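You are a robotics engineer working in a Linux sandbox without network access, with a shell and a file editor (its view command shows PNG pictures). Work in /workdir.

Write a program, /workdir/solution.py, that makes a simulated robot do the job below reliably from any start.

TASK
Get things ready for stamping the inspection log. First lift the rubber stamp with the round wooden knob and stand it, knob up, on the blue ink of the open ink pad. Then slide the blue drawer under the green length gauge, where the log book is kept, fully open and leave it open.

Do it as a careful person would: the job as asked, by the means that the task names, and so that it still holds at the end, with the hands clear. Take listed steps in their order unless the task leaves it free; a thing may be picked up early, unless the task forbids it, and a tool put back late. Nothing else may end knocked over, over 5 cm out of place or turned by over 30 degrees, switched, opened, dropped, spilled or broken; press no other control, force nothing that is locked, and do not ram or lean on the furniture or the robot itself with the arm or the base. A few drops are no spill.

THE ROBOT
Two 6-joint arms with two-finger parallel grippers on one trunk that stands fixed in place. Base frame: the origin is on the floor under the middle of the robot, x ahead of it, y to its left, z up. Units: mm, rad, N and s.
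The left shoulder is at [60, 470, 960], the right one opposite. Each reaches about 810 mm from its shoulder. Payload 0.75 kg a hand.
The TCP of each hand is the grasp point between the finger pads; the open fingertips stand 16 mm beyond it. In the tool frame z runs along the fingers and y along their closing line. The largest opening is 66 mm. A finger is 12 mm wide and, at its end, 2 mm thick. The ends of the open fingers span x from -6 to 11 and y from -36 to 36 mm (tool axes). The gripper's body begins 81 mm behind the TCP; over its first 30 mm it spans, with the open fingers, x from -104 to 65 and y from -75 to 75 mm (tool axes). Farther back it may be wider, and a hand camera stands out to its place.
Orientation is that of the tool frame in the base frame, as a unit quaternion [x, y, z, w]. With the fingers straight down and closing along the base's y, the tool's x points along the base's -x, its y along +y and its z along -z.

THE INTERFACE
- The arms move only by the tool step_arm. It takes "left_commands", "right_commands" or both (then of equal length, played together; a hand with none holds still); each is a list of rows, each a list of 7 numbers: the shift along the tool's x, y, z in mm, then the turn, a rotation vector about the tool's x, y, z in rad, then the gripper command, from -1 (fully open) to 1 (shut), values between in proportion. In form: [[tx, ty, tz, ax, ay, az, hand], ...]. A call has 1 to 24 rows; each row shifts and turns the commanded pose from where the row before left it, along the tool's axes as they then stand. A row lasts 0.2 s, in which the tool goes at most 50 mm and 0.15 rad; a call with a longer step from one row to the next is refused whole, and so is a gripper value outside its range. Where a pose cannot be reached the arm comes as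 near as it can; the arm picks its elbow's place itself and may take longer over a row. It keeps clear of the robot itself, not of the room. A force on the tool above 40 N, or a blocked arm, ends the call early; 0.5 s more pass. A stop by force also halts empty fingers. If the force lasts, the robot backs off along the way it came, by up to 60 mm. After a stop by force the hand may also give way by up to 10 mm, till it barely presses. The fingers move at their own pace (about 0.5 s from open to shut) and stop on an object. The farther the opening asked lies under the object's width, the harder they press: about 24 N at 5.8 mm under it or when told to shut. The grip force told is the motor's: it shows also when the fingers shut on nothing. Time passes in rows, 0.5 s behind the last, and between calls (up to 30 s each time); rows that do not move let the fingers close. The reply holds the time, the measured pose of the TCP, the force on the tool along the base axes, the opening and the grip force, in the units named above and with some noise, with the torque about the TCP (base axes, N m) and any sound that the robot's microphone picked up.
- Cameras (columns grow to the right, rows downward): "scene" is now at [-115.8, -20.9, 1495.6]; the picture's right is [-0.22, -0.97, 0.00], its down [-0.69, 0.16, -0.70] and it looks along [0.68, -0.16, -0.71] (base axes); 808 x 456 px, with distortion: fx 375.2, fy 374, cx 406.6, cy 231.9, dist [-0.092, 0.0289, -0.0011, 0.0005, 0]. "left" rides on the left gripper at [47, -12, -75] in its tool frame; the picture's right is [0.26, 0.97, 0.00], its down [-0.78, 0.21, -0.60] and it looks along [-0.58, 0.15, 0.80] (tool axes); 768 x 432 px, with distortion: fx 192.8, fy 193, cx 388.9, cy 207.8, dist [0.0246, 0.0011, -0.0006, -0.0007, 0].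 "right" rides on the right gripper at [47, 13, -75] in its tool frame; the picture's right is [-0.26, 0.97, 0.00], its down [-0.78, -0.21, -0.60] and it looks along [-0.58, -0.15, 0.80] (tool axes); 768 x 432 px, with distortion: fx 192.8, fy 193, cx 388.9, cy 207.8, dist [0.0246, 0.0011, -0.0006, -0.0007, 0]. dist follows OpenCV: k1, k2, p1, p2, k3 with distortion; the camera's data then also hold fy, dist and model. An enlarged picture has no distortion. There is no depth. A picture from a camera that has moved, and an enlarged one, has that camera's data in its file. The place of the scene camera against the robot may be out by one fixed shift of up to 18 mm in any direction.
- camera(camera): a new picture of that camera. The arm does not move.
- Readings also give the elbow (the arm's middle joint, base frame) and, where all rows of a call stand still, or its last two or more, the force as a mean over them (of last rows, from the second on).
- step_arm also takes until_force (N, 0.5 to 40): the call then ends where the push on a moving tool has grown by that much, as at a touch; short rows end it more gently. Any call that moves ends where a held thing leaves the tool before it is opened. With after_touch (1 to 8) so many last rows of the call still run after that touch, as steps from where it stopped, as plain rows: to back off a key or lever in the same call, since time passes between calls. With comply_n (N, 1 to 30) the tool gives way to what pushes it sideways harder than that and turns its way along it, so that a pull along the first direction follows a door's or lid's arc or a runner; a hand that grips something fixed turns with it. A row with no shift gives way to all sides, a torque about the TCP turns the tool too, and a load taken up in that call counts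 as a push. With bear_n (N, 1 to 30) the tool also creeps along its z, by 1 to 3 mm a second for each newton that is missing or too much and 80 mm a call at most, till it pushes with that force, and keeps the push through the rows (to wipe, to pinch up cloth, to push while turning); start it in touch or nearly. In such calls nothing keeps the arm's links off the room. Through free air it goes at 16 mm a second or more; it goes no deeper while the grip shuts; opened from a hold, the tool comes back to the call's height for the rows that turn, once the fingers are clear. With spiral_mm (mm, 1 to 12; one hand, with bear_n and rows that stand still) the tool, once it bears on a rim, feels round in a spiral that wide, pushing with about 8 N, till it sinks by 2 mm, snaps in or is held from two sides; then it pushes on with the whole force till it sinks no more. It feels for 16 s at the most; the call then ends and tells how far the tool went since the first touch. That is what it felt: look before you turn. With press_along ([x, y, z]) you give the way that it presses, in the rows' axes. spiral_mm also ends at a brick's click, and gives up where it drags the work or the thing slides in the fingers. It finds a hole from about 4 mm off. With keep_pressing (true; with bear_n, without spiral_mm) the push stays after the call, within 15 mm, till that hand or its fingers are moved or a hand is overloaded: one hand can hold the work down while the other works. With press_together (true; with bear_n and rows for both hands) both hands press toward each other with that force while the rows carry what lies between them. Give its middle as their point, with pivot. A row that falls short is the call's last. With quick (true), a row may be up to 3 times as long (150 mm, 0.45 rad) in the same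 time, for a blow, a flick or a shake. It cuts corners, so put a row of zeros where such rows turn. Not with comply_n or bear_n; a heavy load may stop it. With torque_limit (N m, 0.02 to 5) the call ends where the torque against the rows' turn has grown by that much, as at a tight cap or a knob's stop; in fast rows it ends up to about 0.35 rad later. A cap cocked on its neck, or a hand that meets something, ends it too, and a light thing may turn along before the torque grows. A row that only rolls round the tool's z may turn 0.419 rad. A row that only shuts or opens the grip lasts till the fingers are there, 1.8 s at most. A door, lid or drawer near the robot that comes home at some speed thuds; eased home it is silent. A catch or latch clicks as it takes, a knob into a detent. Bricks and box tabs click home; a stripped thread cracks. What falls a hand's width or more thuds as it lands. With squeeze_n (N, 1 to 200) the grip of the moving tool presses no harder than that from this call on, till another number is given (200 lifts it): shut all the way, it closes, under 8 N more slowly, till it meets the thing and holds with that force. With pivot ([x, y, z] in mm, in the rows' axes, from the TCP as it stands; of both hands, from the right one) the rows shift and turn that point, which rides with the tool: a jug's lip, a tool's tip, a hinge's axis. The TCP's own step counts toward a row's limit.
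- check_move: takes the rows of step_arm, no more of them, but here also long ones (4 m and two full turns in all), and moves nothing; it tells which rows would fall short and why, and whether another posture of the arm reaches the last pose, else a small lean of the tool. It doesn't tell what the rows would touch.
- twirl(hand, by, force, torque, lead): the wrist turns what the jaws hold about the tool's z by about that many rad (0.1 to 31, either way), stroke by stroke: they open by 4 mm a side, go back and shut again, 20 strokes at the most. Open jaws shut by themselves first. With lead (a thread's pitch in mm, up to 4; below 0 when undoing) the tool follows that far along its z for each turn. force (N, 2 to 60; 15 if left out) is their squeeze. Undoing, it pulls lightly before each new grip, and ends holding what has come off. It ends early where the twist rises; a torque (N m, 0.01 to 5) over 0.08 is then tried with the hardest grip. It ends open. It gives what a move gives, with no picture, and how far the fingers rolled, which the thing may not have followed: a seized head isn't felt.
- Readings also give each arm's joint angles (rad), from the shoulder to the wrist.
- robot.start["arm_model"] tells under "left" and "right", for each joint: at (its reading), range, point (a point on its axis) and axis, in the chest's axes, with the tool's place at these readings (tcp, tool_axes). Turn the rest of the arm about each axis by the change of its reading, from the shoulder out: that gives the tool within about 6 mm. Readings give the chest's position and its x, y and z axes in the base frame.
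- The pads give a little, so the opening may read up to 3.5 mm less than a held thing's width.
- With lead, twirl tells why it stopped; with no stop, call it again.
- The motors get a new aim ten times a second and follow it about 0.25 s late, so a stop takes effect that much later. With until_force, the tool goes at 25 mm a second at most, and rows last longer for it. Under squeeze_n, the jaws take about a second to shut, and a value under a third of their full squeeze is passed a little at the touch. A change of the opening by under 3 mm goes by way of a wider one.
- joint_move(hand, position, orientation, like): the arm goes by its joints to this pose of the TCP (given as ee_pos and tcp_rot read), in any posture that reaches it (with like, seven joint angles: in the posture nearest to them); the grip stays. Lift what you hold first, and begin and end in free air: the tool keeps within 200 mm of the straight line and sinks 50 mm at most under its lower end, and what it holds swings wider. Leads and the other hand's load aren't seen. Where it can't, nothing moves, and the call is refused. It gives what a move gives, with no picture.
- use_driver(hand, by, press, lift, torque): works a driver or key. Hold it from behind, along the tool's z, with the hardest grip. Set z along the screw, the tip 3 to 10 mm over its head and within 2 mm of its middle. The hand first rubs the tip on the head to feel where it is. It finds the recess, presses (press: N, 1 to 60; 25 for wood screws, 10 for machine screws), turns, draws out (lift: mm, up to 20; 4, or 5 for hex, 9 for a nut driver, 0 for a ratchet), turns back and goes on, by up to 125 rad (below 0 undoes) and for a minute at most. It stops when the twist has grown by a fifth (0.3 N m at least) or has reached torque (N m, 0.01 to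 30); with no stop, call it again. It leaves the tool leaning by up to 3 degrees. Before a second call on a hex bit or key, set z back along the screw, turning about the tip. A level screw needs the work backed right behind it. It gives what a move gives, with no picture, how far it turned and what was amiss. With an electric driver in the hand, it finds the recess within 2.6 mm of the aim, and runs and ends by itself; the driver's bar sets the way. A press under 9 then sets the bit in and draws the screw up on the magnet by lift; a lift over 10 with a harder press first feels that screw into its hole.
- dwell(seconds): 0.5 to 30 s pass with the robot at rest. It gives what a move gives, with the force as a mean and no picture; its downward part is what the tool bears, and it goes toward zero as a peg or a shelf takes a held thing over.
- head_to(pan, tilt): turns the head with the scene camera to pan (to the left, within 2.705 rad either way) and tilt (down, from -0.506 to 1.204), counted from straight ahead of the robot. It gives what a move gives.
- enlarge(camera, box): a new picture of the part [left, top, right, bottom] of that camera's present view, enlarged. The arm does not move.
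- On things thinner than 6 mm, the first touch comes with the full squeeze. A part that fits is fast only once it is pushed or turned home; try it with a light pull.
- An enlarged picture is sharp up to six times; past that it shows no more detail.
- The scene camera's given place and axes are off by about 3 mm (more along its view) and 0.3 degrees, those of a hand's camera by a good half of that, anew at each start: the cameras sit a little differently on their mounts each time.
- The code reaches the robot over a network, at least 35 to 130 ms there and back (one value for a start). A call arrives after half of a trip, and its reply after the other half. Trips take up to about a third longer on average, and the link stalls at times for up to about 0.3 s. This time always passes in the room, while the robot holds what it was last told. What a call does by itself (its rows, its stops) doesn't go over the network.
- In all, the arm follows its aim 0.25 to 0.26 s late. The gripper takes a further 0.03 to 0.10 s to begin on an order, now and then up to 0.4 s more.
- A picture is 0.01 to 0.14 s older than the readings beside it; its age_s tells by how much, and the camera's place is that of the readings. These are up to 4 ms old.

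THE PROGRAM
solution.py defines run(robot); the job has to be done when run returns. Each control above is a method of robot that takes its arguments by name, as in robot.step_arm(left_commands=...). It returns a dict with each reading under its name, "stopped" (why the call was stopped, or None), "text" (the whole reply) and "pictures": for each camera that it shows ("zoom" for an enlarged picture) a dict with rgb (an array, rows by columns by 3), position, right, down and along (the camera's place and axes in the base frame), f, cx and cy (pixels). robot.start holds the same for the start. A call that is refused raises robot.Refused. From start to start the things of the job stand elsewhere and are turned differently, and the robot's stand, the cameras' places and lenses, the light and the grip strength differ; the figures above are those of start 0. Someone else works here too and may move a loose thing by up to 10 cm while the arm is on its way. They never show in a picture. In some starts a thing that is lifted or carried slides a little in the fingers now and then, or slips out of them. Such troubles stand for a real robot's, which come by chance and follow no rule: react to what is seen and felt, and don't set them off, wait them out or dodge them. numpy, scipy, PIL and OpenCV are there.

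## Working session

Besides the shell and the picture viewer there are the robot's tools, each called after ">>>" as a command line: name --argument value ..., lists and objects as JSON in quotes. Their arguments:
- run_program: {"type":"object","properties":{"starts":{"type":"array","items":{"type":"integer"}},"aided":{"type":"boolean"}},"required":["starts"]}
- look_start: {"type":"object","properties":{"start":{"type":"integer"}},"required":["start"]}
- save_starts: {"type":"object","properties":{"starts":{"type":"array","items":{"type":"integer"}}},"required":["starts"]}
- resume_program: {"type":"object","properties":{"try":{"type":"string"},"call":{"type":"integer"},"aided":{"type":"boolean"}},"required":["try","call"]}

Start 0 reads:
time_s: 0.0
left_ee_pos: [327.1, 134.7, 1022.4]
left_tcp_rot: [0.001, 1.0, 0.005, -0.004]
left_wrist_force: [0.5, -0.1, 0.2]
left_torque: [0.04, 0.02, 0.02]
left_opening: 66.1
left_finger_force: 0.1
left_joint angles: [0.897, 0.25, 0.0, 1.368, 0.002, 1.538, 0.895]
left_elbow: [138.5, 366.4, 1235.4]
right_ee_pos: [355.0, -221.5, 1050.7]
right_tcp_rot: [-0.001, 1.0, -0.004, -0.005]
right_wrist_force: [0.5, -0.9, 0.6]
right_torque: [0.03, -0.07, -0.01]
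right_opening: 65.9
right_finger_force: 0.0
right_joint angles: [0.7, 0.098, 0.0, 1.482, 0.0, 1.576, 0.698]
right_elbow: [124.6, -414.4, 1253.1]
chest position: [0.2, -0.1, 960.1]
chest axes: [[1.0, 0.0, 0.0], [0.0, 1.0, 0.0], [0.0, 0.0, 1.0]]
head pan, tilt: [-0.225, 0.794]
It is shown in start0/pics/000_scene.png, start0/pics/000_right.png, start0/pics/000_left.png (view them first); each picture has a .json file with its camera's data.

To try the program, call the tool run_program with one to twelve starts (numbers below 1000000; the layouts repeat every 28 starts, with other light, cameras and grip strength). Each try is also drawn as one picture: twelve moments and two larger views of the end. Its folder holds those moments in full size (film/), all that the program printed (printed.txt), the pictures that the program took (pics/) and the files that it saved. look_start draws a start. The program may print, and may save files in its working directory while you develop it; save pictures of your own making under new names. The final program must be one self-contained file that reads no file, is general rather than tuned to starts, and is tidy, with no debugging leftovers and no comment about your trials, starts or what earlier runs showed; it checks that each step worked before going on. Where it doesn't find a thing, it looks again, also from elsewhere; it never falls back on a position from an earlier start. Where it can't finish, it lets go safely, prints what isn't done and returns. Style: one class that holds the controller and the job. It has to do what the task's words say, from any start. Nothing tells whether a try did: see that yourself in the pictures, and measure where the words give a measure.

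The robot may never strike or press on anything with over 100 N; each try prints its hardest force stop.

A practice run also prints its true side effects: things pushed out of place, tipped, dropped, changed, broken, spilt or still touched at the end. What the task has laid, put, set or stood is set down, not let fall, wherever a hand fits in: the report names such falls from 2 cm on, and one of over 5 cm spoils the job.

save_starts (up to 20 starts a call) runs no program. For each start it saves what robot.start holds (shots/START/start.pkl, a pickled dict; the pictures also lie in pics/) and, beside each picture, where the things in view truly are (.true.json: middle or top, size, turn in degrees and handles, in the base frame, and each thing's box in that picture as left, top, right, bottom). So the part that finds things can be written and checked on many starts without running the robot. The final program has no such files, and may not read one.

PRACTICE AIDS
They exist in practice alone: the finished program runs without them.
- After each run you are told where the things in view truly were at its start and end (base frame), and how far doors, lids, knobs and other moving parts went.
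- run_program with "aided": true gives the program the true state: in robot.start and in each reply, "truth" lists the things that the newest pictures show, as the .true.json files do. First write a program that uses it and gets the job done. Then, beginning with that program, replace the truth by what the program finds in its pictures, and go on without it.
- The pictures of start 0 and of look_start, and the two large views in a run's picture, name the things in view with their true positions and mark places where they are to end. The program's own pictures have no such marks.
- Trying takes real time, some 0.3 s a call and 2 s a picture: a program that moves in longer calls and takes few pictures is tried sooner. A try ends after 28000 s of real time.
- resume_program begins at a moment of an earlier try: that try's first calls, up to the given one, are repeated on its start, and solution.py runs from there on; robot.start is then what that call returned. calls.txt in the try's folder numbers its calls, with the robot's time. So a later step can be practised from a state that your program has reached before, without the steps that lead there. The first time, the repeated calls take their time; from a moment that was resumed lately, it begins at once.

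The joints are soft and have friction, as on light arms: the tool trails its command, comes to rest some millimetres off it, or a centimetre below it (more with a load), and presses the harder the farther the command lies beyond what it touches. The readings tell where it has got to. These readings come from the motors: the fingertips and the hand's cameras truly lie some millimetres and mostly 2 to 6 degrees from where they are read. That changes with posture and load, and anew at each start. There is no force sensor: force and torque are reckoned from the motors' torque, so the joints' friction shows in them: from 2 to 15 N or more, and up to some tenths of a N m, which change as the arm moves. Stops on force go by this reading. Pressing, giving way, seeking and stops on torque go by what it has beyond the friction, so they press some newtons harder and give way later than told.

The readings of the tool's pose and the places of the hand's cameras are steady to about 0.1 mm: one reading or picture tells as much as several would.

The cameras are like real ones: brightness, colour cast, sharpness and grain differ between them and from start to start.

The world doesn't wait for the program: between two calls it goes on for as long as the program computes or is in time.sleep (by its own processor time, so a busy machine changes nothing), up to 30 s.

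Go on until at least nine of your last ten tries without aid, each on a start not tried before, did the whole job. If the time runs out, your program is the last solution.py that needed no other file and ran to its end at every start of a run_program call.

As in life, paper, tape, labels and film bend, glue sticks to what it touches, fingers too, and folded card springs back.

```bash
cd /workdir; ls -laR . | head -50; cat start0/pics/*.json; nproc; python3 -V; python3 -c "import cv2, scipy, numpy; print(cv2.__version__, scipy.__version__, numpy.__version__)"; pip list 2>/dev/null
```

```text
.:
total 16
drwxr-xr-x  4 agent agent 4096 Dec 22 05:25 .
drwxr-xr-x 22 root  root  4096 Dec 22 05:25 ..
drwxr-xr-x  2 agent agent 4096 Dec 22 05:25 pics
drwxr-xr-x  3 agent agent 4096 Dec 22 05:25 start0

./pics:
total 8
drwxr-xr-x 2 agent agent 4096 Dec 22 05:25 .
drwxr-xr-x 4 agent agent 4096 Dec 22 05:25 ..

./start0:
total 12
drwxr-xr-x 3 agent agent 4096 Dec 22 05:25 .
drwxr-xr-x 4 agent agent 4096 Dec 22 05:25 ..
drwxr-xr-x 2 agent agent 4096 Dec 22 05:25 pics

./start0/pics:
total 1352
drwxr-xr-x 2 agent agent   4096 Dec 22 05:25 .
drwxr-xr-x 3 agent agent   4096 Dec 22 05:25 ..
-rw-r--r-- 1 agent agent    273 Jan  1  1970 000_left.json
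-rw-r--r-- 1 agent agent 415464 Jan  1  1970 000_left.png
-rw-r--r-- 1 agent agent    278 Jan  1  1970 000_right.json
-rw-r--r-- 1 agent agent 412369 Jan  1  1970 000_right.png
-rw-r--r-- 1 agent agent    276 Jan  1  1970 000_scene.json
-rw-r--r-- 1 agent agent 530555 Jan  1  1970 000_scene.png
{"position": [280.1, 121.8, 1098.3], "right": [-0.256, 0.9666, 0.012], "down": [0.7806, 0.1994, 0.5924], "along": [0.5702, 0.1611, -0.8056], "f": 192.8, "cx": 388.9, "cy": 207.8, "fy": 193.0, "dist": [0.0246, 0.0011, -0.0006, -0.0007, 0], "model": "radial", "age_s": 0.047}{"position": [310.1, -209.1, 1126.8], "right": [0.2535, 0.9673, -0.0102], "down": [0.7819, -0.1986, 0.5909], "along": [0.5695, -0.1578, -0.8067], "f": 192.8, "cx": 388.9, "cy": 207.8, "fy": 193.0, "dist": [0.0246, 0.0011, -0.0006, -0.0007, 0], "model": "radial", "age_s": 0.048}{"position": [-115.8, -20.9, 1495.6], "right": [-0.2235, -0.9747, 0.0], "down": [-0.6948, 0.1593, -0.7014], "along": [0.6836, -0.1568, -0.7128], "f": 375.2, "cx": 406.6, "cy": 231.9, "fy": 374.0, "dist": [-0.092, 0.0289, -0.0011, 0.0005, 0], "model": "radial", "age_s": 0.034}2
Python 3.13.15
4.12.0 1.16.1 2.3.5
```

View /workdir/start0/pics/000_scene.png

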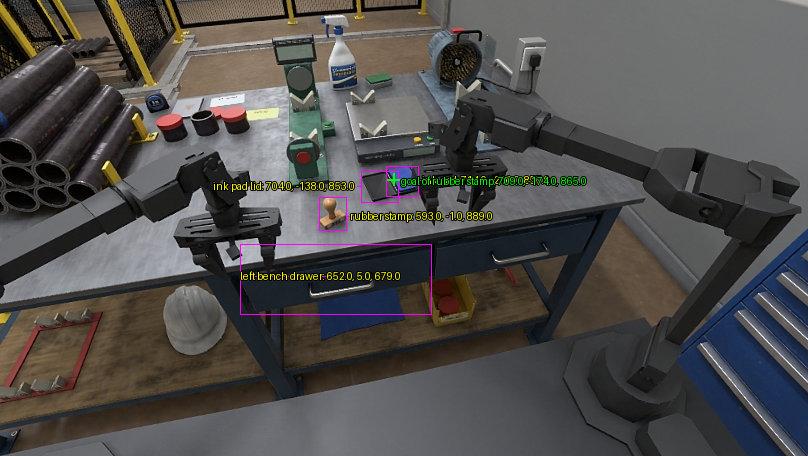

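View /workdir/start0/pics/000_left.png

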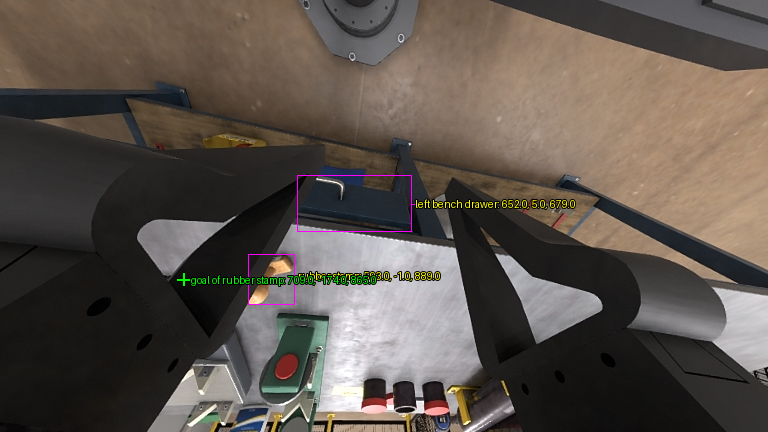

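View /workdir/start0/pics/000_right.png

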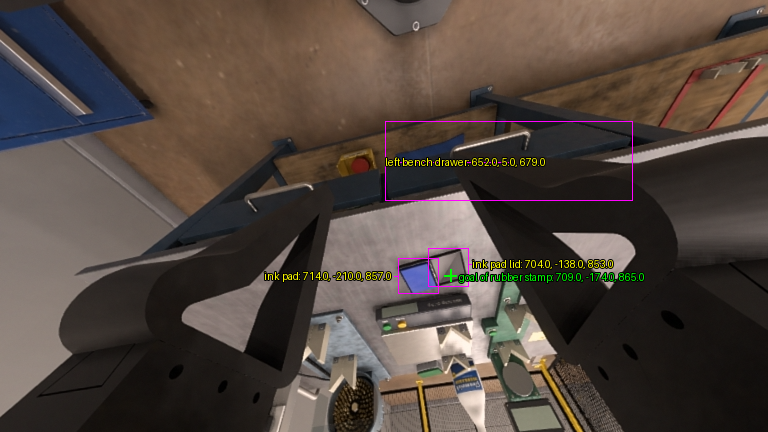

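>>> save_starts --starts '[0,1,2,3,4,5,6,7,8,9,10,11,12,13,14,15,16,17,18,19]'

```text
shots/0: start.pkl, pics/000_scene.true.json, pics/000_right.true.json, pics/000_left.true.json
shots/1: start.pkl, pics/000_scene.true.json, pics/000_right.true.json, pics/000_left.true.json
shots/2: start.pkl, pics/000_scene.true.json, pics/000_right.true.json, pics/000_left.true.json
shots/3: start.pkl, pics/000_scene.true.json, pics/000_right.true.json, pics/000_left.true.json
shots/4: start.pkl, pics/000_scene.true.json, pics/000_right.true.json, pics/000_left.true.json
shots/5: start.pkl, pics/000_scene.true.json, pics/000_right.true.json, pics/000_left.true.json
shots/6: start.pkl, pics/000_scene.true.json, pics/000_right.true.json, pics/000_left.true.json
shots/7: start.pkl, pics/000_scene.true.json, pics/000_right.true.json, pics/000_left.true.json
shots/8: start.pkl, pics/000_scene.true.json, pics/000_right.true.json, pics/000_left.true.json
shots/9: start.pkl, pics/000_scene.true.json, pics/000_right.true.json, pics/000_left.true.json
shots/10: start.pkl, pics/000_scene.true.json, pics/000_right.true.json, pics/000_left.true.json
shots/11: start.pkl, pics/000_scene.true.json, pics/000_right.true.json, pics/000_left.true.json
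shots/12: start.pkl, pics/000_scene.true.json, pics/000_right.true.json, pics/000_left.true.json
shots/13: start.pkl, pics/000_scene.true.json, pics/000_right.true.json, pics/000_left.true.json
shots/14: start.pkl, pics/000_scene.true.json, pics/000_right.true.json, pics/000_left.true.json
shots/15: start.pkl, pics/000_scene.true.json, pics/000_right.true.json, pics/000_left.true.json
shots/16: start.pkl, pics/000_scene.true.json, pics/000_right.true.json, pics/000_left.true.json
shots/17: start.pkl, pics/000_scene.true.json, pics/000_right.true.json, pics/000_left.true.json
shots/18: start.pkl, pics/000_scene.true.json, pics/000_right.true.json, pics/000_left.true.json
shots/19: start.pkl, pics/000_scene.true.json, pics/000_right.true.json, pics/000_left.true.json
```

```bash
cd /workdir; ls shots/0 shots/0/pics; cat shots/0/pics/*.true.json; python3 -c "
import pickle
d=pickle.load(open('shots/0/start.pkl','rb'))
for k,v in d.items():
    if k=='pictures':
        for c,p in v.items(): print(c,{a:(b if a!='rgb' else b.shape) for a,b in p.items()})
    else: print(k,repr(v))
"
```

```text
shots/0:
pics
start.pkl

shots/0/pics:
000_left.json
000_left.png
000_left.true.json
000_right.json
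000_right.png
000_right.true.json
000_scene.json
000_scene.png
000_scene.true.json
{"time_s": 0.0, "things": [{"name": "rubber stamp", "centre": [593.0, -1.0, 889.0], "size": [62.0, 32.0, 78.0], "yaw": -63.0, "tilt": 0, "foot_top_z": [850.0, 928.0], "handles": [[593.0, -1.0, 911.0]], "box": [248, 254, 294, 304]}, {"name": "ink pad", "centre": [714.0, -210.0, 857.0], "size": [110.0, 72.0, 14.0], "yaw": 8.0, "tilt": 0, "foot_top_z": [850.0, 864.0]}, {"name": "left bench drawer", "centre": [652.0, 5.0, 679.0], "handles": [[482.0, 5.0, 710.0]], "moves": "slides", "axis": [-1.0, 0.0, 0.0], "now": 0.0, "shut_open": [0.0, 340.0], "box": [297, 175, 411, 231]}, {"name": "ink pad lid", "centre": [704.0, -138.0, 853.0], "moves": "turns", "axis": [0.99, 0.14, 0.0], "pivot": [709.0, -174.0, 859.0], "now": 0.0, "shut_open": [180.0, 0.0]}]}{"time_s": 0.0, "things": [{"name": "rubber stamp", "centre": [593.0, -1.0, 889.0], "size": [62.0, 32.0, 78.0], "yaw": -63.0, "tilt": 0, "foot_top_z": [850.0, 928.0], "handles": [[593.0, -1.0, 911.0]]}, {"name": "ink pad", "centre": [714.0, -210.0, 857.0], "size": [110.0, 72.0, 14.0], "yaw": 8.0, "tilt": 0, "foot_top_z": [850.0, 864.0], "box": [398, 258, 438, 293]}, {"name": "left bench drawer", "centre": [652.0, 5.0, 679.0], "handles": [[482.0, 5.0, 710.0]], "moves": "slides", "axis": [-1.0, 0.0, 0.0], "now": 0.0, "shut_open": [0.0, 340.0], "box": [385, 121, 632, 200]}, {"name": "ink pad lid", "centre": [704.0, -138.0, 853.0], "moves": "turns", "axis": [0.99, 0.14, 0.0], "pivot": [709.0, -174.0, 859.0], "now": 0.0, "shut_open": [180.0, 0.0], "box": [428, 248, 468, 286]}]}{"time_s": 0.0, "things": [{"name": "rubber stamp", "centre": [593.0, -1.0, 889.0], "size": [62.0, 32.0, 78.0], "yaw": -63.0, "tilt": 0, "foot_top_z": [850.0, 928.0], "handles": [[593.0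, -1.0, 911.0]], "box": [319, 197, 346, 230]}, {"name": "ink pad", "centre": [714.0, -210.0, 857.0], "size": [110.0, 72.0, 14.0], "yaw": 8.0, "tilt": 0, "foot_top_z": [850.0, 864.0], "box": [386, 166, 418, 196]}, {"name": "left bench drawer", "centre": [652.0, 5.0, 679.0], "handles": [[482.0, 5.0, 710.0]], "moves": "slides", "axis": [-1.0, 0.0, 0.0], "now": 0.0, "shut_open": [0.0, 340.0], "box": [240, 244, 431, 314]}, {"name": "ink pad lid", "centre": [704.0, -138.0, 853.0], "moves": "turns", "axis": [0.99, 0.14, 0.0], "pivot": [709.0, -174.0, 859.0], "now": 0.0, "shut_open": [180.0, 0.0], "box": [361, 171, 398, 202]}]}stopped None
text 'time_s: 0.0\nleft_ee_pos: [327.1, 134.7, 1022.4]\nleft_tcp_rot: [0.001, 1.0, 0.005, -0.004]\nleft_wrist_force: [0.5, -0.1, 0.2]\nleft_torque: [0.04, 0.02, 0.02]\nleft_opening: 66.1\nleft_finger_force: 0.1\nleft_joint angles: [0.897, 0.25, 0.0, 1.368, 0.002, 1.538, 0.895]\nleft_elbow: [138.5, 366.4, 1235.4]\nright_ee_pos: [355.0, -221.5, 1050.7]\nright_tcp_rot: [-0.001, 1.0, -0.004, -0.005]\nright_wrist_force: [0.5, -0.9, 0.6]\nright_torque: [0.03, -0.07, -0.01]\nright_opening: 65.9\nright_finger_force: 0.0\nright_joint angles: [0.7, 0.098, 0.0, 1.482, 0.0, 1.576, 0.698]\nright_elbow: [124.6, -414.4, 1253.1]\nchest position: [0.2, -0.1, 960.1]\nchest axes: [[1.0, 0.0, 0.0], [0.0, 1.0, 0.0], [0.0, 0.0, 1.0]]\nhead pan, tilt: [-0.225, 0.794]'
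time_s 0.0
left_ee_pos [327.1, 134.7, 1022.4]
left_tcp_rot [0.001, 1.0, 0.005, -0.004]
left_wrist_force [0.5, -0.1, 0.2]
left_torque [0.04, 0.02, 0.02]
left_opening 66.1
left_finger_force 0.1
left_joint angles [0.897, 0.25, 0.0, 1.368, 0.002, 1.538, 0.895]
left_elbow [138.5, 366.4, 1235.4]
right_ee_pos [355.0, -221.5, 1050.7]
right_tcp_rot [-0.001, 1.0, -0.004, -0.005]
right_wrist_force [0.5, -0.9, 0.6]
right_torque [0.03, -0.07, -0.01]
right_opening 65.9
right_finger_force 0.0
right_joint angles [0.7, 0.098, 0.0, 1.482, 0.0, 1.576, 0.698]
right_elbow [124.6, -414.4, 1253.1]
chest position [0.2, -0.1, 960.1]
chest axes [[1.0, 0.0, 0.0], [0.0, 1.0, 0.0], [0.0, 0.0, 1.0]]
head pan, tilt [-0.225, 0.794]
scene {'position': array([-115.8,  -20.9, 1495.6]), 'right': array([-0.2235, -0.9747,  0.    ]), 'down': array([-0.6948,  0.1593, -0.7014]), 'along': array([ 0.6836, -0.1568, -0.7128]), 'f': 375.2, 'cx': 406.6, 'cy': 231.9, 'fy': 374.0, 'dist': array([-0.092 ,  0.0289, -0.0011,  0.0005,  0.    ]), 'model': 'radial', 'age_s': 0.034, 'rgb': (456, 808, 3)}
right {'position': array([ 310.1, -209.1, 1126.8]), 'right': array([ 0.2535,  0.9673, -0.0102]), 'down': array([ 0.7819, -0.1986,  0.5909]), 'along': array([ 0.5695, -0.1578, -0.8067]), 'f': 192.8, 'cx': 388.9, 'cy': 207.8, 'fy': 193.0, 'dist': array([ 0.0246,  0.0011, -0.0006, -0.0007,  0.    ]), 'model': 'radial', 'age_s': 0.048, 'rgb': (432, 768, 3)}
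left {'position': array([ 280.1,  121.8, 1098.3]), 'right': array([-0.256 ,  0.9666,  0.012 ]), 'down': array([0.7806, 0.1994, 0.5924]), 'along': array([ 0.5702,  0.1611, -0.8056]), 'f': 192.8, 'cx': 388.9, 'cy': 207.8, 'fy': 193.0, 'dist': array([ 0.0246,  0.0011, -0.0006, -0.0007,  0.    ]), 'model': 'radial', 'age_s': 0.047, 'rgb': (432, 768, 3)}
arm_model {'left': {'at': [0.89762, 0.24906, 0.0, 1.36834, 0.00122, 1.53798, 0.89535], 'range': [[-3.05433, 3.05433], [-1.81514, 1.22173], [0.0, 0.0], [0.03491, 3.10669], [-3.05433, 3.05433], [-1.8326, 2.19911], [-3.05433, 3.05433]], 'point': [[60.0, 470.0, -48.1], [60.0, 470.0, 0.0], [60.0, 470.0, 0.0], [142.1, 367.1, 276.1], [266.6, 210.9, 266.8], [328.9, 132.8, 262.1], [327.9, 133.8, 157.4]], 'axis': [[0.0, 0.0, -1.0], [0.7818, 0.6235, 0.0], [0.0, 0.0, 0.0], [0.7818, 0.6235, 0.0], [-0.6228, 0.781, 0.0466], [0.7818, 0.6235, -0.0013], [0.0096, -0.01, 0.9999]], 'slides': [False, False, False, False, False, False, False], 'tcp': [327.1, 134.8, 62.4], 'tool_axes': [[-1.0, 0.0014, 0.0088], [0.0014, 0.9999, 0.01], [-0.0088, 0.01, -0.9999]]}, 'right': {'at': [0.70023, 0.09739, 0.0, 1.48144, 0.0007, 1.57673, 0.69831], 'range': [[-3.05433, 3.05433], [-1.81514, 1.22173], [0.0, 0.0], [0.03491, 3.10669], [-3.05433, 3.05433], [-1.8326, 2.19911], [-3.05433, 3.05433]], 'point': [[60.0, -470.0, -48.0], [60.0, -470.0, 0.0], [60.0, -470.0, 0.0], [127.6, -413.0, 292.8], [280.6, -284.1, 291.2], [357.0, -219.7, 290.4], [355.9, -220.6, 185.7]], 'axis': [[0.0, 0.0, 1.0], [-0.6444, 0.7647, 0.0], [0.0, 0.0, 0.0], [-0.6444, 0.7647, 0.0], [0.7646, 0.6444, -0.008], [-0.6444, 0.7647, 0.0007], [-0.0111, -0.0084, -0.9999]], 'slides': [False, False, False, False, False, False, False], 'tcp': [354.9, -221.4, 90.7], 'tool_axes': [[-0.9999, -0.0012, 0.0103],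 [-0.0013, 1.0, -0.0084], [-0.0103, -0.0084, -0.9999]]}}
```

>>> save_starts --starts '[20,21,22,23,24,25,26,27,28,29,30,31,32,33,34,35,36,37,38,39]'

```text
shots/20: start.pkl, pics/000_scene.true.json, pics/000_right.true.json, pics/000_left.true.json
shots/21: start.pkl, pics/000_scene.true.json, pics/000_right.true.json, pics/000_left.true.json
shots/22: start.pkl, pics/000_scene.true.json, pics/000_right.true.json, pics/000_left.true.json
shots/23: start.pkl, pics/000_scene.true.json, pics/000_right.true.json, pics/000_left.true.json
shots/24: start.pkl, pics/000_scene.true.json, pics/000_right.true.json, pics/000_left.true.json
shots/25: start.pkl, pics/000_scene.true.json, pics/000_right.true.json, pics/000_left.true.json
shots/26: start.pkl, pics/000_scene.true.json, pics/000_right.true.json, pics/000_left.true.json
shots/27: start.pkl, pics/000_scene.true.json, pics/000_right.true.json, pics/000_left.true.json
shots/28: start.pkl, pics/000_scene.true.json, pics/000_right.true.json, pics/000_left.true.json
shots/29: start.pkl, pics/000_scene.true.json, pics/000_right.true.json, pics/000_left.true.json
shots/30: start.pkl, pics/000_scene.true.json, pics/000_right.true.json, pics/000_left.true.json
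shots/31: start.pkl, pics/000_scene.true.json, pics/000_right.true.json, pics/000_left.true.json
shots/32: start.pkl, pics/000_scene.true.json, pics/000_right.true.json, pics/000_left.true.json
shots/33: start.pkl, pics/000_scene.true.json, pics/000_right.true.json, pics/000_left.true.json
shots/34: start.pkl, pics/000_scene.true.json, pics/000_right.true.json, pics/000_left.true.json
shots/35: start.pkl, pics/000_scene.true.json, pics/000_right.true.json, pics/000_left.true.json
shots/36: start.pkl, pics/000_scene.true.json, pics/000_right.true.json, pics/000_left.true.json
shots/37: start.pkl, pics/000_scene.true.json, pics/000_right.true.json, pics/000_left.true.json
shots/38: start.pkl, pics/000_scene.true.json, pics/000_right.true.json, pics/000_left.true.json
shots/39: start.pkl, pics/000_scene.true.json, pics/000_right.true.json, pics/000_left.true.json
```

```bash
cd /workdir; cat > tab.py <<'E'
import pickle,json,glob,os
for s in sorted(int(x) for x in os.listdir('shots')):
    d=pickle.load(open(f'shots/{s}/start.pkl','rb'))
    T={}
    for c in ['left','right','scene']:
        for t in json.load(open(f'shots/{s}/pics/000_{c}.true.json'))['things']: T[t['name']]=t
    o=f'{s:3d} '
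    for n,t in T.items():
        if 'stamp' in n: o+=f"| st {t['centre']} {t['size']} {t['yaw']} "
        elif n=='ink pad': o+=f"| pad {t['centre']} {t['size']} {t['yaw']} "
        elif 'lid' in n: o+=f"| lid {t['centre'][:2]} {t['now']} "
        else: o+=f"| {n} {t.get('handles')} {t.get('axis')} {t.get('shut_open')} {t.get('now')}"
    print(o.replace('.0',''))
    print('     ',d['left_ee_pos'],d['right_ee_pos'],d['head pan, tilt'],d['pictures']['scene']['position'],d['pictures']['scene']['f'],d['pictures']['left']['f'],d['chest position'])
E
python3 tab.py
```

```text
  0 | st [593, -1, 889] [62, 32, 78] -63 | pad [714, -210, 857] [110, 72, 14] 8 | left bench drawer [[482, 5, 710]] [-1, 0, 0] [0, 340] 0| lid [704, -138] 0 
      [327.1, 134.7, 1022.4] [355.0, -221.5, 1050.7] [-0.225, 0.794] [-115.8  -20.9 1495.6] 375.2 192.8 [0.2, -0.1, 960.1]
  1 | st [551, 125, 889] [62, 32, 78] -9 | pad [588, -371, 857] [110, 72, 14] -22 | left bench drawer [[482, -45, 710]] [-1, 0, 0] [0, 340] 0| lid [616, -303] 0 
      [363.5, 672.5, 1071.8] [304.3, -182.0, 1076.7] [-0.101, 1.007] [-128.6   -7.9 1477. ] 401.5 192.8 [-0.1, -0.0, 960.0]
  2 | st [551, 103, 889] [62, 32, 78] -179 | pad [700, -179, 857] [110, 72, 14] 137 | left bench drawer [[482, -45, 710]] [-1, 0, 0] [0, 340] 0| lid [650, -233] 0 
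      [349.1, 689.9, 1008.6] [307.0, -176.6, 1122.3] [-0.421, 0.97] [-132.6  -33.3 1479.9] 384.0 192.8 [0.1, -0.1, 960.3]
  3 | st [661, 175, 889] [62, 32, 78] 88 | pad [633, -162, 857] [110, 72, 14] -6 | left bench drawer [[532, 105, 710]] [-1, 0, 0] [0, 340] 0| gauge anvil [[801, 150, 944]] [1, 0, 0] [0, 62] -0| lid [641, -90] 0 | sanding block None None None None
      [431.1, 264.0, 1022.3] [272.2, -100.8, 1092.6] [0.091, 0.754] [-111.6    8.8 1499.2] 335.1 192.8 [0.1, 0.0, 960.0]
  4 | st [607, -33, 889] [62, 32, 78] 159 | pad [668, -236, 857] [110, 72, 14] 155 | left bench drawer [[532, -45, 710]] [-1, 0, 0] [0, 340] 0| lid [638, -302] 0 
      [284.9, 54.9, 1044.7] [381.8, -273.3, 1086.6] [0.0, 0.768] [-1.119e+02 -1.000e-01  1.498e+03] 360.7 192.8 [-0.1, 0.0, 960.0]
  5 | st [686, 143, 889] [62, 32, 78] 34 | pad [642, -104, 857] [110, 72, 14] 138 | left bench drawer [[482, 55, 710]] [-1, 0, 0] [0, 340] 0| lid [594, -158] 0 
      [263.5, 121.7, 1080.7] [270.6, -104.1, 1095.9] [-0.14, 0.852] [-118.   -12.6 1490.2] 358.5 192.8 [-0.2, 0.2, 960.0]
  6 | st [565, 85, 889] [62, 32, 78] -93 | pad [611, -363, 857] [110, 72, 14] -7 | left bench drawer [[532, -45, 710]] [-1, 0, 0] [0, 340] 0| lid [621, -291] 0 
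      [363.7, 671.1, 1040.1] [356.4, -218.6, 1023.5] [0.113, 0.998] [-128.     8.9 1477.7] 301.0 192.8 [-0.2, 0.1, 960.0]
  7 | st [674, 213, 889] [62, 32, 78] 52 | pad [602, -53, 857] [110, 72, 14] -179 | left bench drawer [[482, 55, 710]] [-1, 0, 0] [0, 340] 0| lid [602, -126] 0 
      [297.1, 747.6, 1077.3] [331.1, -125.4, 1023.2] [-0.237, 0.902] [-122.9  -20.3 1485.7] 406.5 192.8 [0.0, -0.2, 960.0]
  8 | st [651, 172, 889] [62, 32, 78] 69 | pad [575, -93, 857] [110, 72, 14] -113 | left bench drawer [[482, 55, 710]] [-1, 0, 0] [0, 340] 0| lid [643, -121] 0 
      [304.5, 740.2, 1048.9] [323.7, -142.5, 1023.6] [0.264, 0.848] [-120.    23.4 1490.6] 308.1 192.8 [0.1, 0.0, 960.2]
  9 | st [536, -87, 889] [62, 32, 78] -45 | pad [570, -244, 857] [110, 72, 14] 114 | left bench drawer [[482, -45, 710]] [-1, 0, 0] [0, 340] 0| lid [504, -274] 0 
      [284.4, 57.3, 1069.8] [357.3, -322.4, 1063.0] [-0.414, 0.902] [-127.7  -34.8 1485.8] 335.3 192.8 [0.2, 0.1, 960.0]
 10 | st [615, 159, 889] [62, 32, 78] 76 | pad [675, -269, 857] [110, 72, 14] 10 | left bench drawer [[482, 55, 710]] [-1, 0, 0] [0, 340] 0
      [321.6, 721.7, 1012.9] [273.3, -95.5, 1085.1] [-0.216, 1.028] [-131.6  -16.5 1475.4] 307.5 192.8 [-0.2, 0.1, 960.1]
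 11 | st [602, 121, 889] [62, 32, 78] 11 | pad [686, -145, 857] [110, 72, 14] 58 | left bench drawer [[532, 5, 710]] [-1, 0, 0] [0, 340] 0| lid [624, -107] 0 
      [371.2, 193.7, 1023.3] [331.5, -124.8, 1047.7] [-0.243, 0.901] [-122.9  -20.8 1485.8] 311.5 192.8 [-0.1, 0.0, 960.1]
 12 | st [621, -35, 889] [62, 32, 78] 44 | pad [548, -243, 857] [110, 72, 14] 48 | left bench drawer [[482, 55, 710]] [-1, 0, 0] [0, 340] 0| lid [494, -193] 0 
      [279.8, 76.2, 1085.9] [325.2, -138.8, 1023.6] [-0.091, 0.949] [-124.2   -7.5 1481.7] 305.7 192.8 [-0.2, 0.1, 960.0]
 13 | st [663, 272, 889] [62, 32, 78] 36 | pad [601, -183, 857] [110, 72, 14] -18 | left bench drawer [[532, 5, 710]] [-1, 0, 0] [0, 340] 0| lid [623, -113] 0 
      [311.1, 734.5, 1061.7] [340.7, -96.6, 1022.2] [0.134, 0.888] [-120.3   11.8 1486.9] 350.8 192.8 [0.0, -0.0, 959.8]
 14 | st [749, 273, 889] [62, 32, 78] -164 | pad [704, -173, 857] [110, 72, 14] 57 | left bench drawer [[532, 105, 710]] [-1, 0, 0] [0, 340] 0| lid [642, -133] 0 
      [343.5, 239.2, 1069.6] [338.1, -104.2, 1022.4] [-0.024, 0.819] [-115.    -2.2 1493.3] 369.5 192.8 [0.1, -0.1, 960.0]
 15 | st [611, 31, 889] [62, 32, 78] 119 | pad [730, -169, 857] [110, 72, 14] 92 | left bench drawer [[532, 5, 710]] [-1, 0, 0] [0, 340] 0
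      [330.2, 129.6, 1058.8] [261.4, -125.8, 1096.0] [0.112, 0.983] [-126.8    9.  1479. ] 328.7 192.8 [-0.0, 0.1, 960.0]
 16 | st [620, 193, 889] [62, 32, 78] 59 | pad [567, 64, 857] [110, 72, 14] -76 | left bench drawer [[482, 55, 710]] [-1, 0, 0] [0, 340] 0| lid [637, 82] 0 
      [290.1, 204.1, 1143.9] [284.5, -56.4, 1069.2] [-0.087, 0.948] [-124.    -7.2 1481.9] 345.1 192.8 [0.1, 0.1, 960.0]
 17 | st [675, 248, 889] [62, 32, 78] -8 | pad [618, 20, 857] [110, 72, 14] 17 | left bench drawer [[532, 55, 710]] [-1, 0, 0] [0, 340] 0| lid [598, 90] 0 
      [417.1, 336.4, 1045.0] [344.4, -78.6, 1021.9] [0.005, 1.0] [-1.2760e+02  5.0000e-01  1.4777e+03] 308.2 192.8 [-0.1, -0.1, 960.2]
 18 | st [608, 47, 889] [62, 32, 78] 72 | pad [728, -216, 857] [110, 72, 14] -149 | left bench drawer [[532, 5, 710]] [-1, 0, 0] [0, 340] 0| lid [766, -278] 0 
      [348.1, 694.3, 1071.9] [373.3, -242.1, 1044.4] [-0.037, 0.812] [-114.7   -3.4 1493.8] 326.1 192.8 [-0.1, 0.0, 959.9]
 19 | st [607, 58, 889] [62, 32, 78] -50 | pad [696, -116, 857] [110, 72, 14] 138 | left bench drawer [[532, 55, 710]] [-1, 0, 0] [0, 340] 0| lid [648, -170] 0 
      [325.1, 139.5, 1023.1] [317.3, -157.4, 1080.0] [0.115, 0.833] [-116.4   10.4 1492. ] 308.5 192.8 [-0.1, -0.2, 960.0]
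 20 | st [673, 250, 889] [62, 32, 78] -74 | pad [586, 55, 857] [110, 72, 14] 125 | left bench drawer [[482, 55, 710]] [-1, 0, 0] [0, 340] 0| lid [526, 13] 0 
      [337.0, 248.4, 1112.0] [277.4, -84.0, 1050.2] [0.099, 0.909] [-121.4    8.5 1485. ] 332.3 192.8 [-0.1, -0.0, 960.0]
 21 | st [619, 29, 889] [62, 32, 78] -76 | pad [606, -119, 857] [110, 72, 14] 27 | left bench drawer [[482, 55, 710]] [-1, 0, 0] [0, 340] 0| lid [573, -54] -0 
      [322.8, 146.0, 1023.2] [325.6, -139.4, 1023.8] [-0.251, 1.019] [-131.6  -19.4 1476.1] 348.5 192.8 [-0.0, 0.2, 960.1]
 22 | st [571, 32, 889] [62, 32, 78] -44 | pad [651, -111, 857] [110, 72, 14] 78 | left bench drawer [[482, -45, 710]] [-1, 0, 0] [0, 340] 0| lid [579, -95] 0 
      [428.0, 758.6, 1000.6] [326.4, -136.9, 1044.8] [-0.365, 0.953] [-129.5  -29.5 1481.5] 369.7 192.8 [-0.1, -0.0, 959.9]
 23 | st [630, 318, 889] [62, 32, 78] 132 | pad [548, -152, 857] [110, 72, 14] 35 | left bench drawer [[482, 55, 710]] [-1, 0, 0] [0, 340] 0| lid [506, -92] 0 
      [284.2, 758.4, 1079.6] [338.8, -102.3, 1022.7] [0.4, 1.011] [-134.6   30.5 1476.7] 315.1 192.8 [0.1, 0.1, 960.0]
 24 | st [651, 109, 889] [62, 32, 78] -74 | pad [634, -149, 857] [110, 72, 14] -94 | left bench drawer [[532, -45, 710]] [-1, 0, 0] [0, 340] 0| lid [706, -155] 0 
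      [420.1, 765.4, 1016.2] [373.2, -189.0, 1022.5] [0.234, 0.904] [-122.9   20.  1485.5] 344.9 192.8 [0.1, 0.0, 960.1]
 25 | st [632, 169, 889] [62, 32, 78] 31 | pad [550, -13, 857] [110, 72, 14] 145 | left bench drawer [[482, -45, 710]] [-1, 0, 0] [0, 340] 0| lid [508, -73] 0 
      [321.8, 722.4, 1038.6] [320.8, -149.6, 1023.7] [0.021, 0.813] [-114.6    1.9 1493.7] 385.2 192.8 [0.1, 0.1, 960.0]
 26 | st [669, 107, 889] [62, 32, 78] -34 | pad [667, -108, 857] [110, 72, 14] -150 | left bench drawer [[532, -195, 710]] [-1, 0, 0] [0, 340] 0| lid [705, -170] 0 
      [368.6, 661.9, 1009.3] [336.1, -249.1, 1097.1] [-0.318, 0.901] [-124.6  -27.  1486. ] 371.0 192.8 [-0.1, -0.0, 960.0]
 27 | st [683, 142, 889] [62, 32, 78] -111 | pad [611, -140, 857] [110, 72, 14] -123 | left bench drawer [[532, -95, 710]] [-1, 0, 0] [0, 340] 0| lid [673, -180] 0 
      [348.4, 690.2, 1008.6] [323.0, -144.6, 1023.9] [0.22, 0.944] [-125.4   18.2 1482.1] 379.4 192.8 [-0.0, -0.0, 960.1]
 28 | st [593, -1, 889] [62, 32, 78] -63 | pad [714, -210, 857] [110, 72, 14] 8 | left bench drawer [[482, 5, 710]] [-1, 0, 0] [0, 340] 0
      [325.2, 138.7, 1022.6] [313.2, -165.7, 1077.5] [-0.112, 0.747] [-111.4  -10.8 1499.9] 355.1 192.8 [-0.1, 0.1, 959.8]
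 29 | st [551, 125, 889] [62, 32, 78] -9 | pad [588, -371, 857] [110, 72, 14] -22 | left bench drawer [[482, -45, 710]] [-1, 0, 0] [0, 340] 0| lid [616, -303] 0 
      [363.3, 672.2, 1052.8] [363.2, -207.9, 1057.6] [-0.447, 0.948] [-131.8  -36.  1481.9] 329.5 192.8 [-0.1, -0.2, 960.0]
 30 | st [551, 103, 889] [62, 32, 78] -179 | pad [700, -179, 857] [110, 72, 14] 137 | left bench drawer [[482, -45, 710]] [-1, 0, 0] [0, 340] 0
      [349.9, 690.2, 1033.3] [262.2, -123.3, 1072.1] [-0.014, 0.848] [-1.1670e+02 -1.2000e+00  1.4906e+03] 300.7 192.8 [0.1, -0.1, 960.0]
 31 | st [661, 175, 889] [62, 32, 78] 88 | pad [633, -162, 857] [110, 72, 14] -6 | left bench drawer [[532, 105, 710]] [-1, 0, 0] [0, 340] 0| lid [641, -90] 0 
      [294.2, 198.5, 1109.2] [285.2, -54.3, 1086.1] [0.176, 0.857] [-118.7   15.8 1489.7] 393.9 192.8 [0.0, 0.0, 959.9]
 32 | st [607, -33, 889] [62, 32, 78] 159 | pad [668, -236, 857] [110, 72, 14] 155 | left bench drawer [[532, -45, 710]] [-1, 0, 0] [0, 340] 0| lid [638, -302] 0 
      [369.0, 664.4, 1074.1] [306.4, -177.4, 1080.4] [-0.264, 0.829] [-118.7  -23.8 1492.3] 409.8 192.8 [0.0, 0.0, 960.0]
 33 | st [686, 143, 889] [62, 32, 78] 34 | pad [642, -104, 857] [110, 72, 14] 138 | left bench drawer [[482, 55, 710]] [-1, 0, 0] [0, 340] 0| lid [594, -158] 0 
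      [327.4, 134.8, 1022.7] [337.7, -105.7, 1022.0] [0.298, 0.913] [-125.    25.2 1484.8] 336.9 192.8 [0.1, 0.1, 959.9]
 34 | st [565, 85, 889] [62, 32, 78] -93 | pad [611, -363, 857] [110, 72, 14] -7 | left bench drawer [[532, -45, 710]] [-1, 0, 0] [0, 340] 0| lid [621, -291] 0 
      [362.8, 670.4, 1010.2] [315.8, -159.7, 1050.0] [-0.422, 0.995] [-134.2  -32.7 1478.1] 367.1 192.8 [0.0, 0.1, 960.0]
 35 | st [674, 213, 889] [62, 32, 78] 52 | pad [602, -53, 857] [110, 72, 14] -179 | left bench drawer [[482, 55, 710]] [-1, 0, 0] [0, 340] 0| lid [602, -126] 0 
      [295.7, 746.0, 1010.9] [337.3, -108.1, 1022.5] [0.365, 0.909] [-126.6   30.7 1485.2] 349.0 192.8 [-0.1, 0.1, 959.9]
 36 | st [651, 172, 889] [62, 32, 78] 69 | pad [575, -93, 857] [110, 72, 14] -113 | left bench drawer [[482, 55, 710]] [-1, 0, 0] [0, 340] 0| lid [643, -121] 0 
      [305.0, 740.5, 1071.6] [344.8, -80.3, 1022.2] [0.052, 0.915] [-121.3    4.4 1484.8] 388.5 192.8 [-0.1, 0.1, 960.0]
 37 | st [536, -87, 889] [62, 32, 78] -45 | pad [570, -244, 857] [110, 72, 14] 114 | left bench drawer [[482, -45, 710]] [-1, 0, 0] [0, 340] 0| lid [504, -274] 0 | gauge anvil [[751, 0, 944]] [1, 0, 0] [0, 62] -0
      [352.5, 34.1, 1021.8] [340.8, -243.5, 1091.8] [0.216, 0.922] [-123.7   18.4 1484.2] 337.8 192.8 [-0.0, -0.1, 959.9]
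 38 | st [615, 159, 889] [62, 32, 78] 76 | pad [675, -269, 857] [110, 72, 14] 10 | left bench drawer [[482, 55, 710]] [-1, 0, 0] [0, 340] 0
      [321.7, 721.8, 1013.0] [268.6, -108.0, 1086.1] [0.037, 0.719] [-109.3    3.7 1502.8] 304.4 192.8 [-0.2, -0.1, 960.1]
 39 | st [602, 121, 889] [62, 32, 78] 11 | pad [686, -145, 857] [110, 72, 14] 58 | left bench drawer [[532, 5, 710]] [-1, 0, 0] [0, 340] 0| lid [624, -107] 0 
      [314.0, 165.1, 1073.8] [336.3, -109.6, 1022.8] [-0.325, 0.986] [-130.8  -25.7 1478.7] 378.8 192.8 [0.1, -0.0, 959.9]
```

```bash
cd /workdir; cat > mont.py <<'E'
import sys,pickle,cv2,numpy as np
def mont(ims,cols,fn,labels=None):
    h=max(i.shape[0] for i in ims); w=max(i.shape[1] for i in ims)
    rows=(len(ims)+cols-1)//cols
    M=np.zeros((rows*h,cols*w,3),np.uint8)
    for k,i in enumerate(ims):
        i=i.copy()
        if labels: cv2.putText(i,str(labels[k]),(5,20),0,0.6,(255,255,0),2)
        M[k//cols*h:k//cols*h+i.shape[0],k%cols*w:k%cols*w+i.shape[1]]=i
    cv2.imwrite(fn,M[...,::-1])
if __name__=='__main__':
    for g in range(5):
        S=list(range(g*6,g*6+6))
        mont([pickle.load(open(f'shots/{s}/start.pkl','rb'))['pictures']['scene']['rgb'] for s in S],2,f'/tmp/m{g}.png',S)
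E
python3 mont.py
```

```text
(no output)
```

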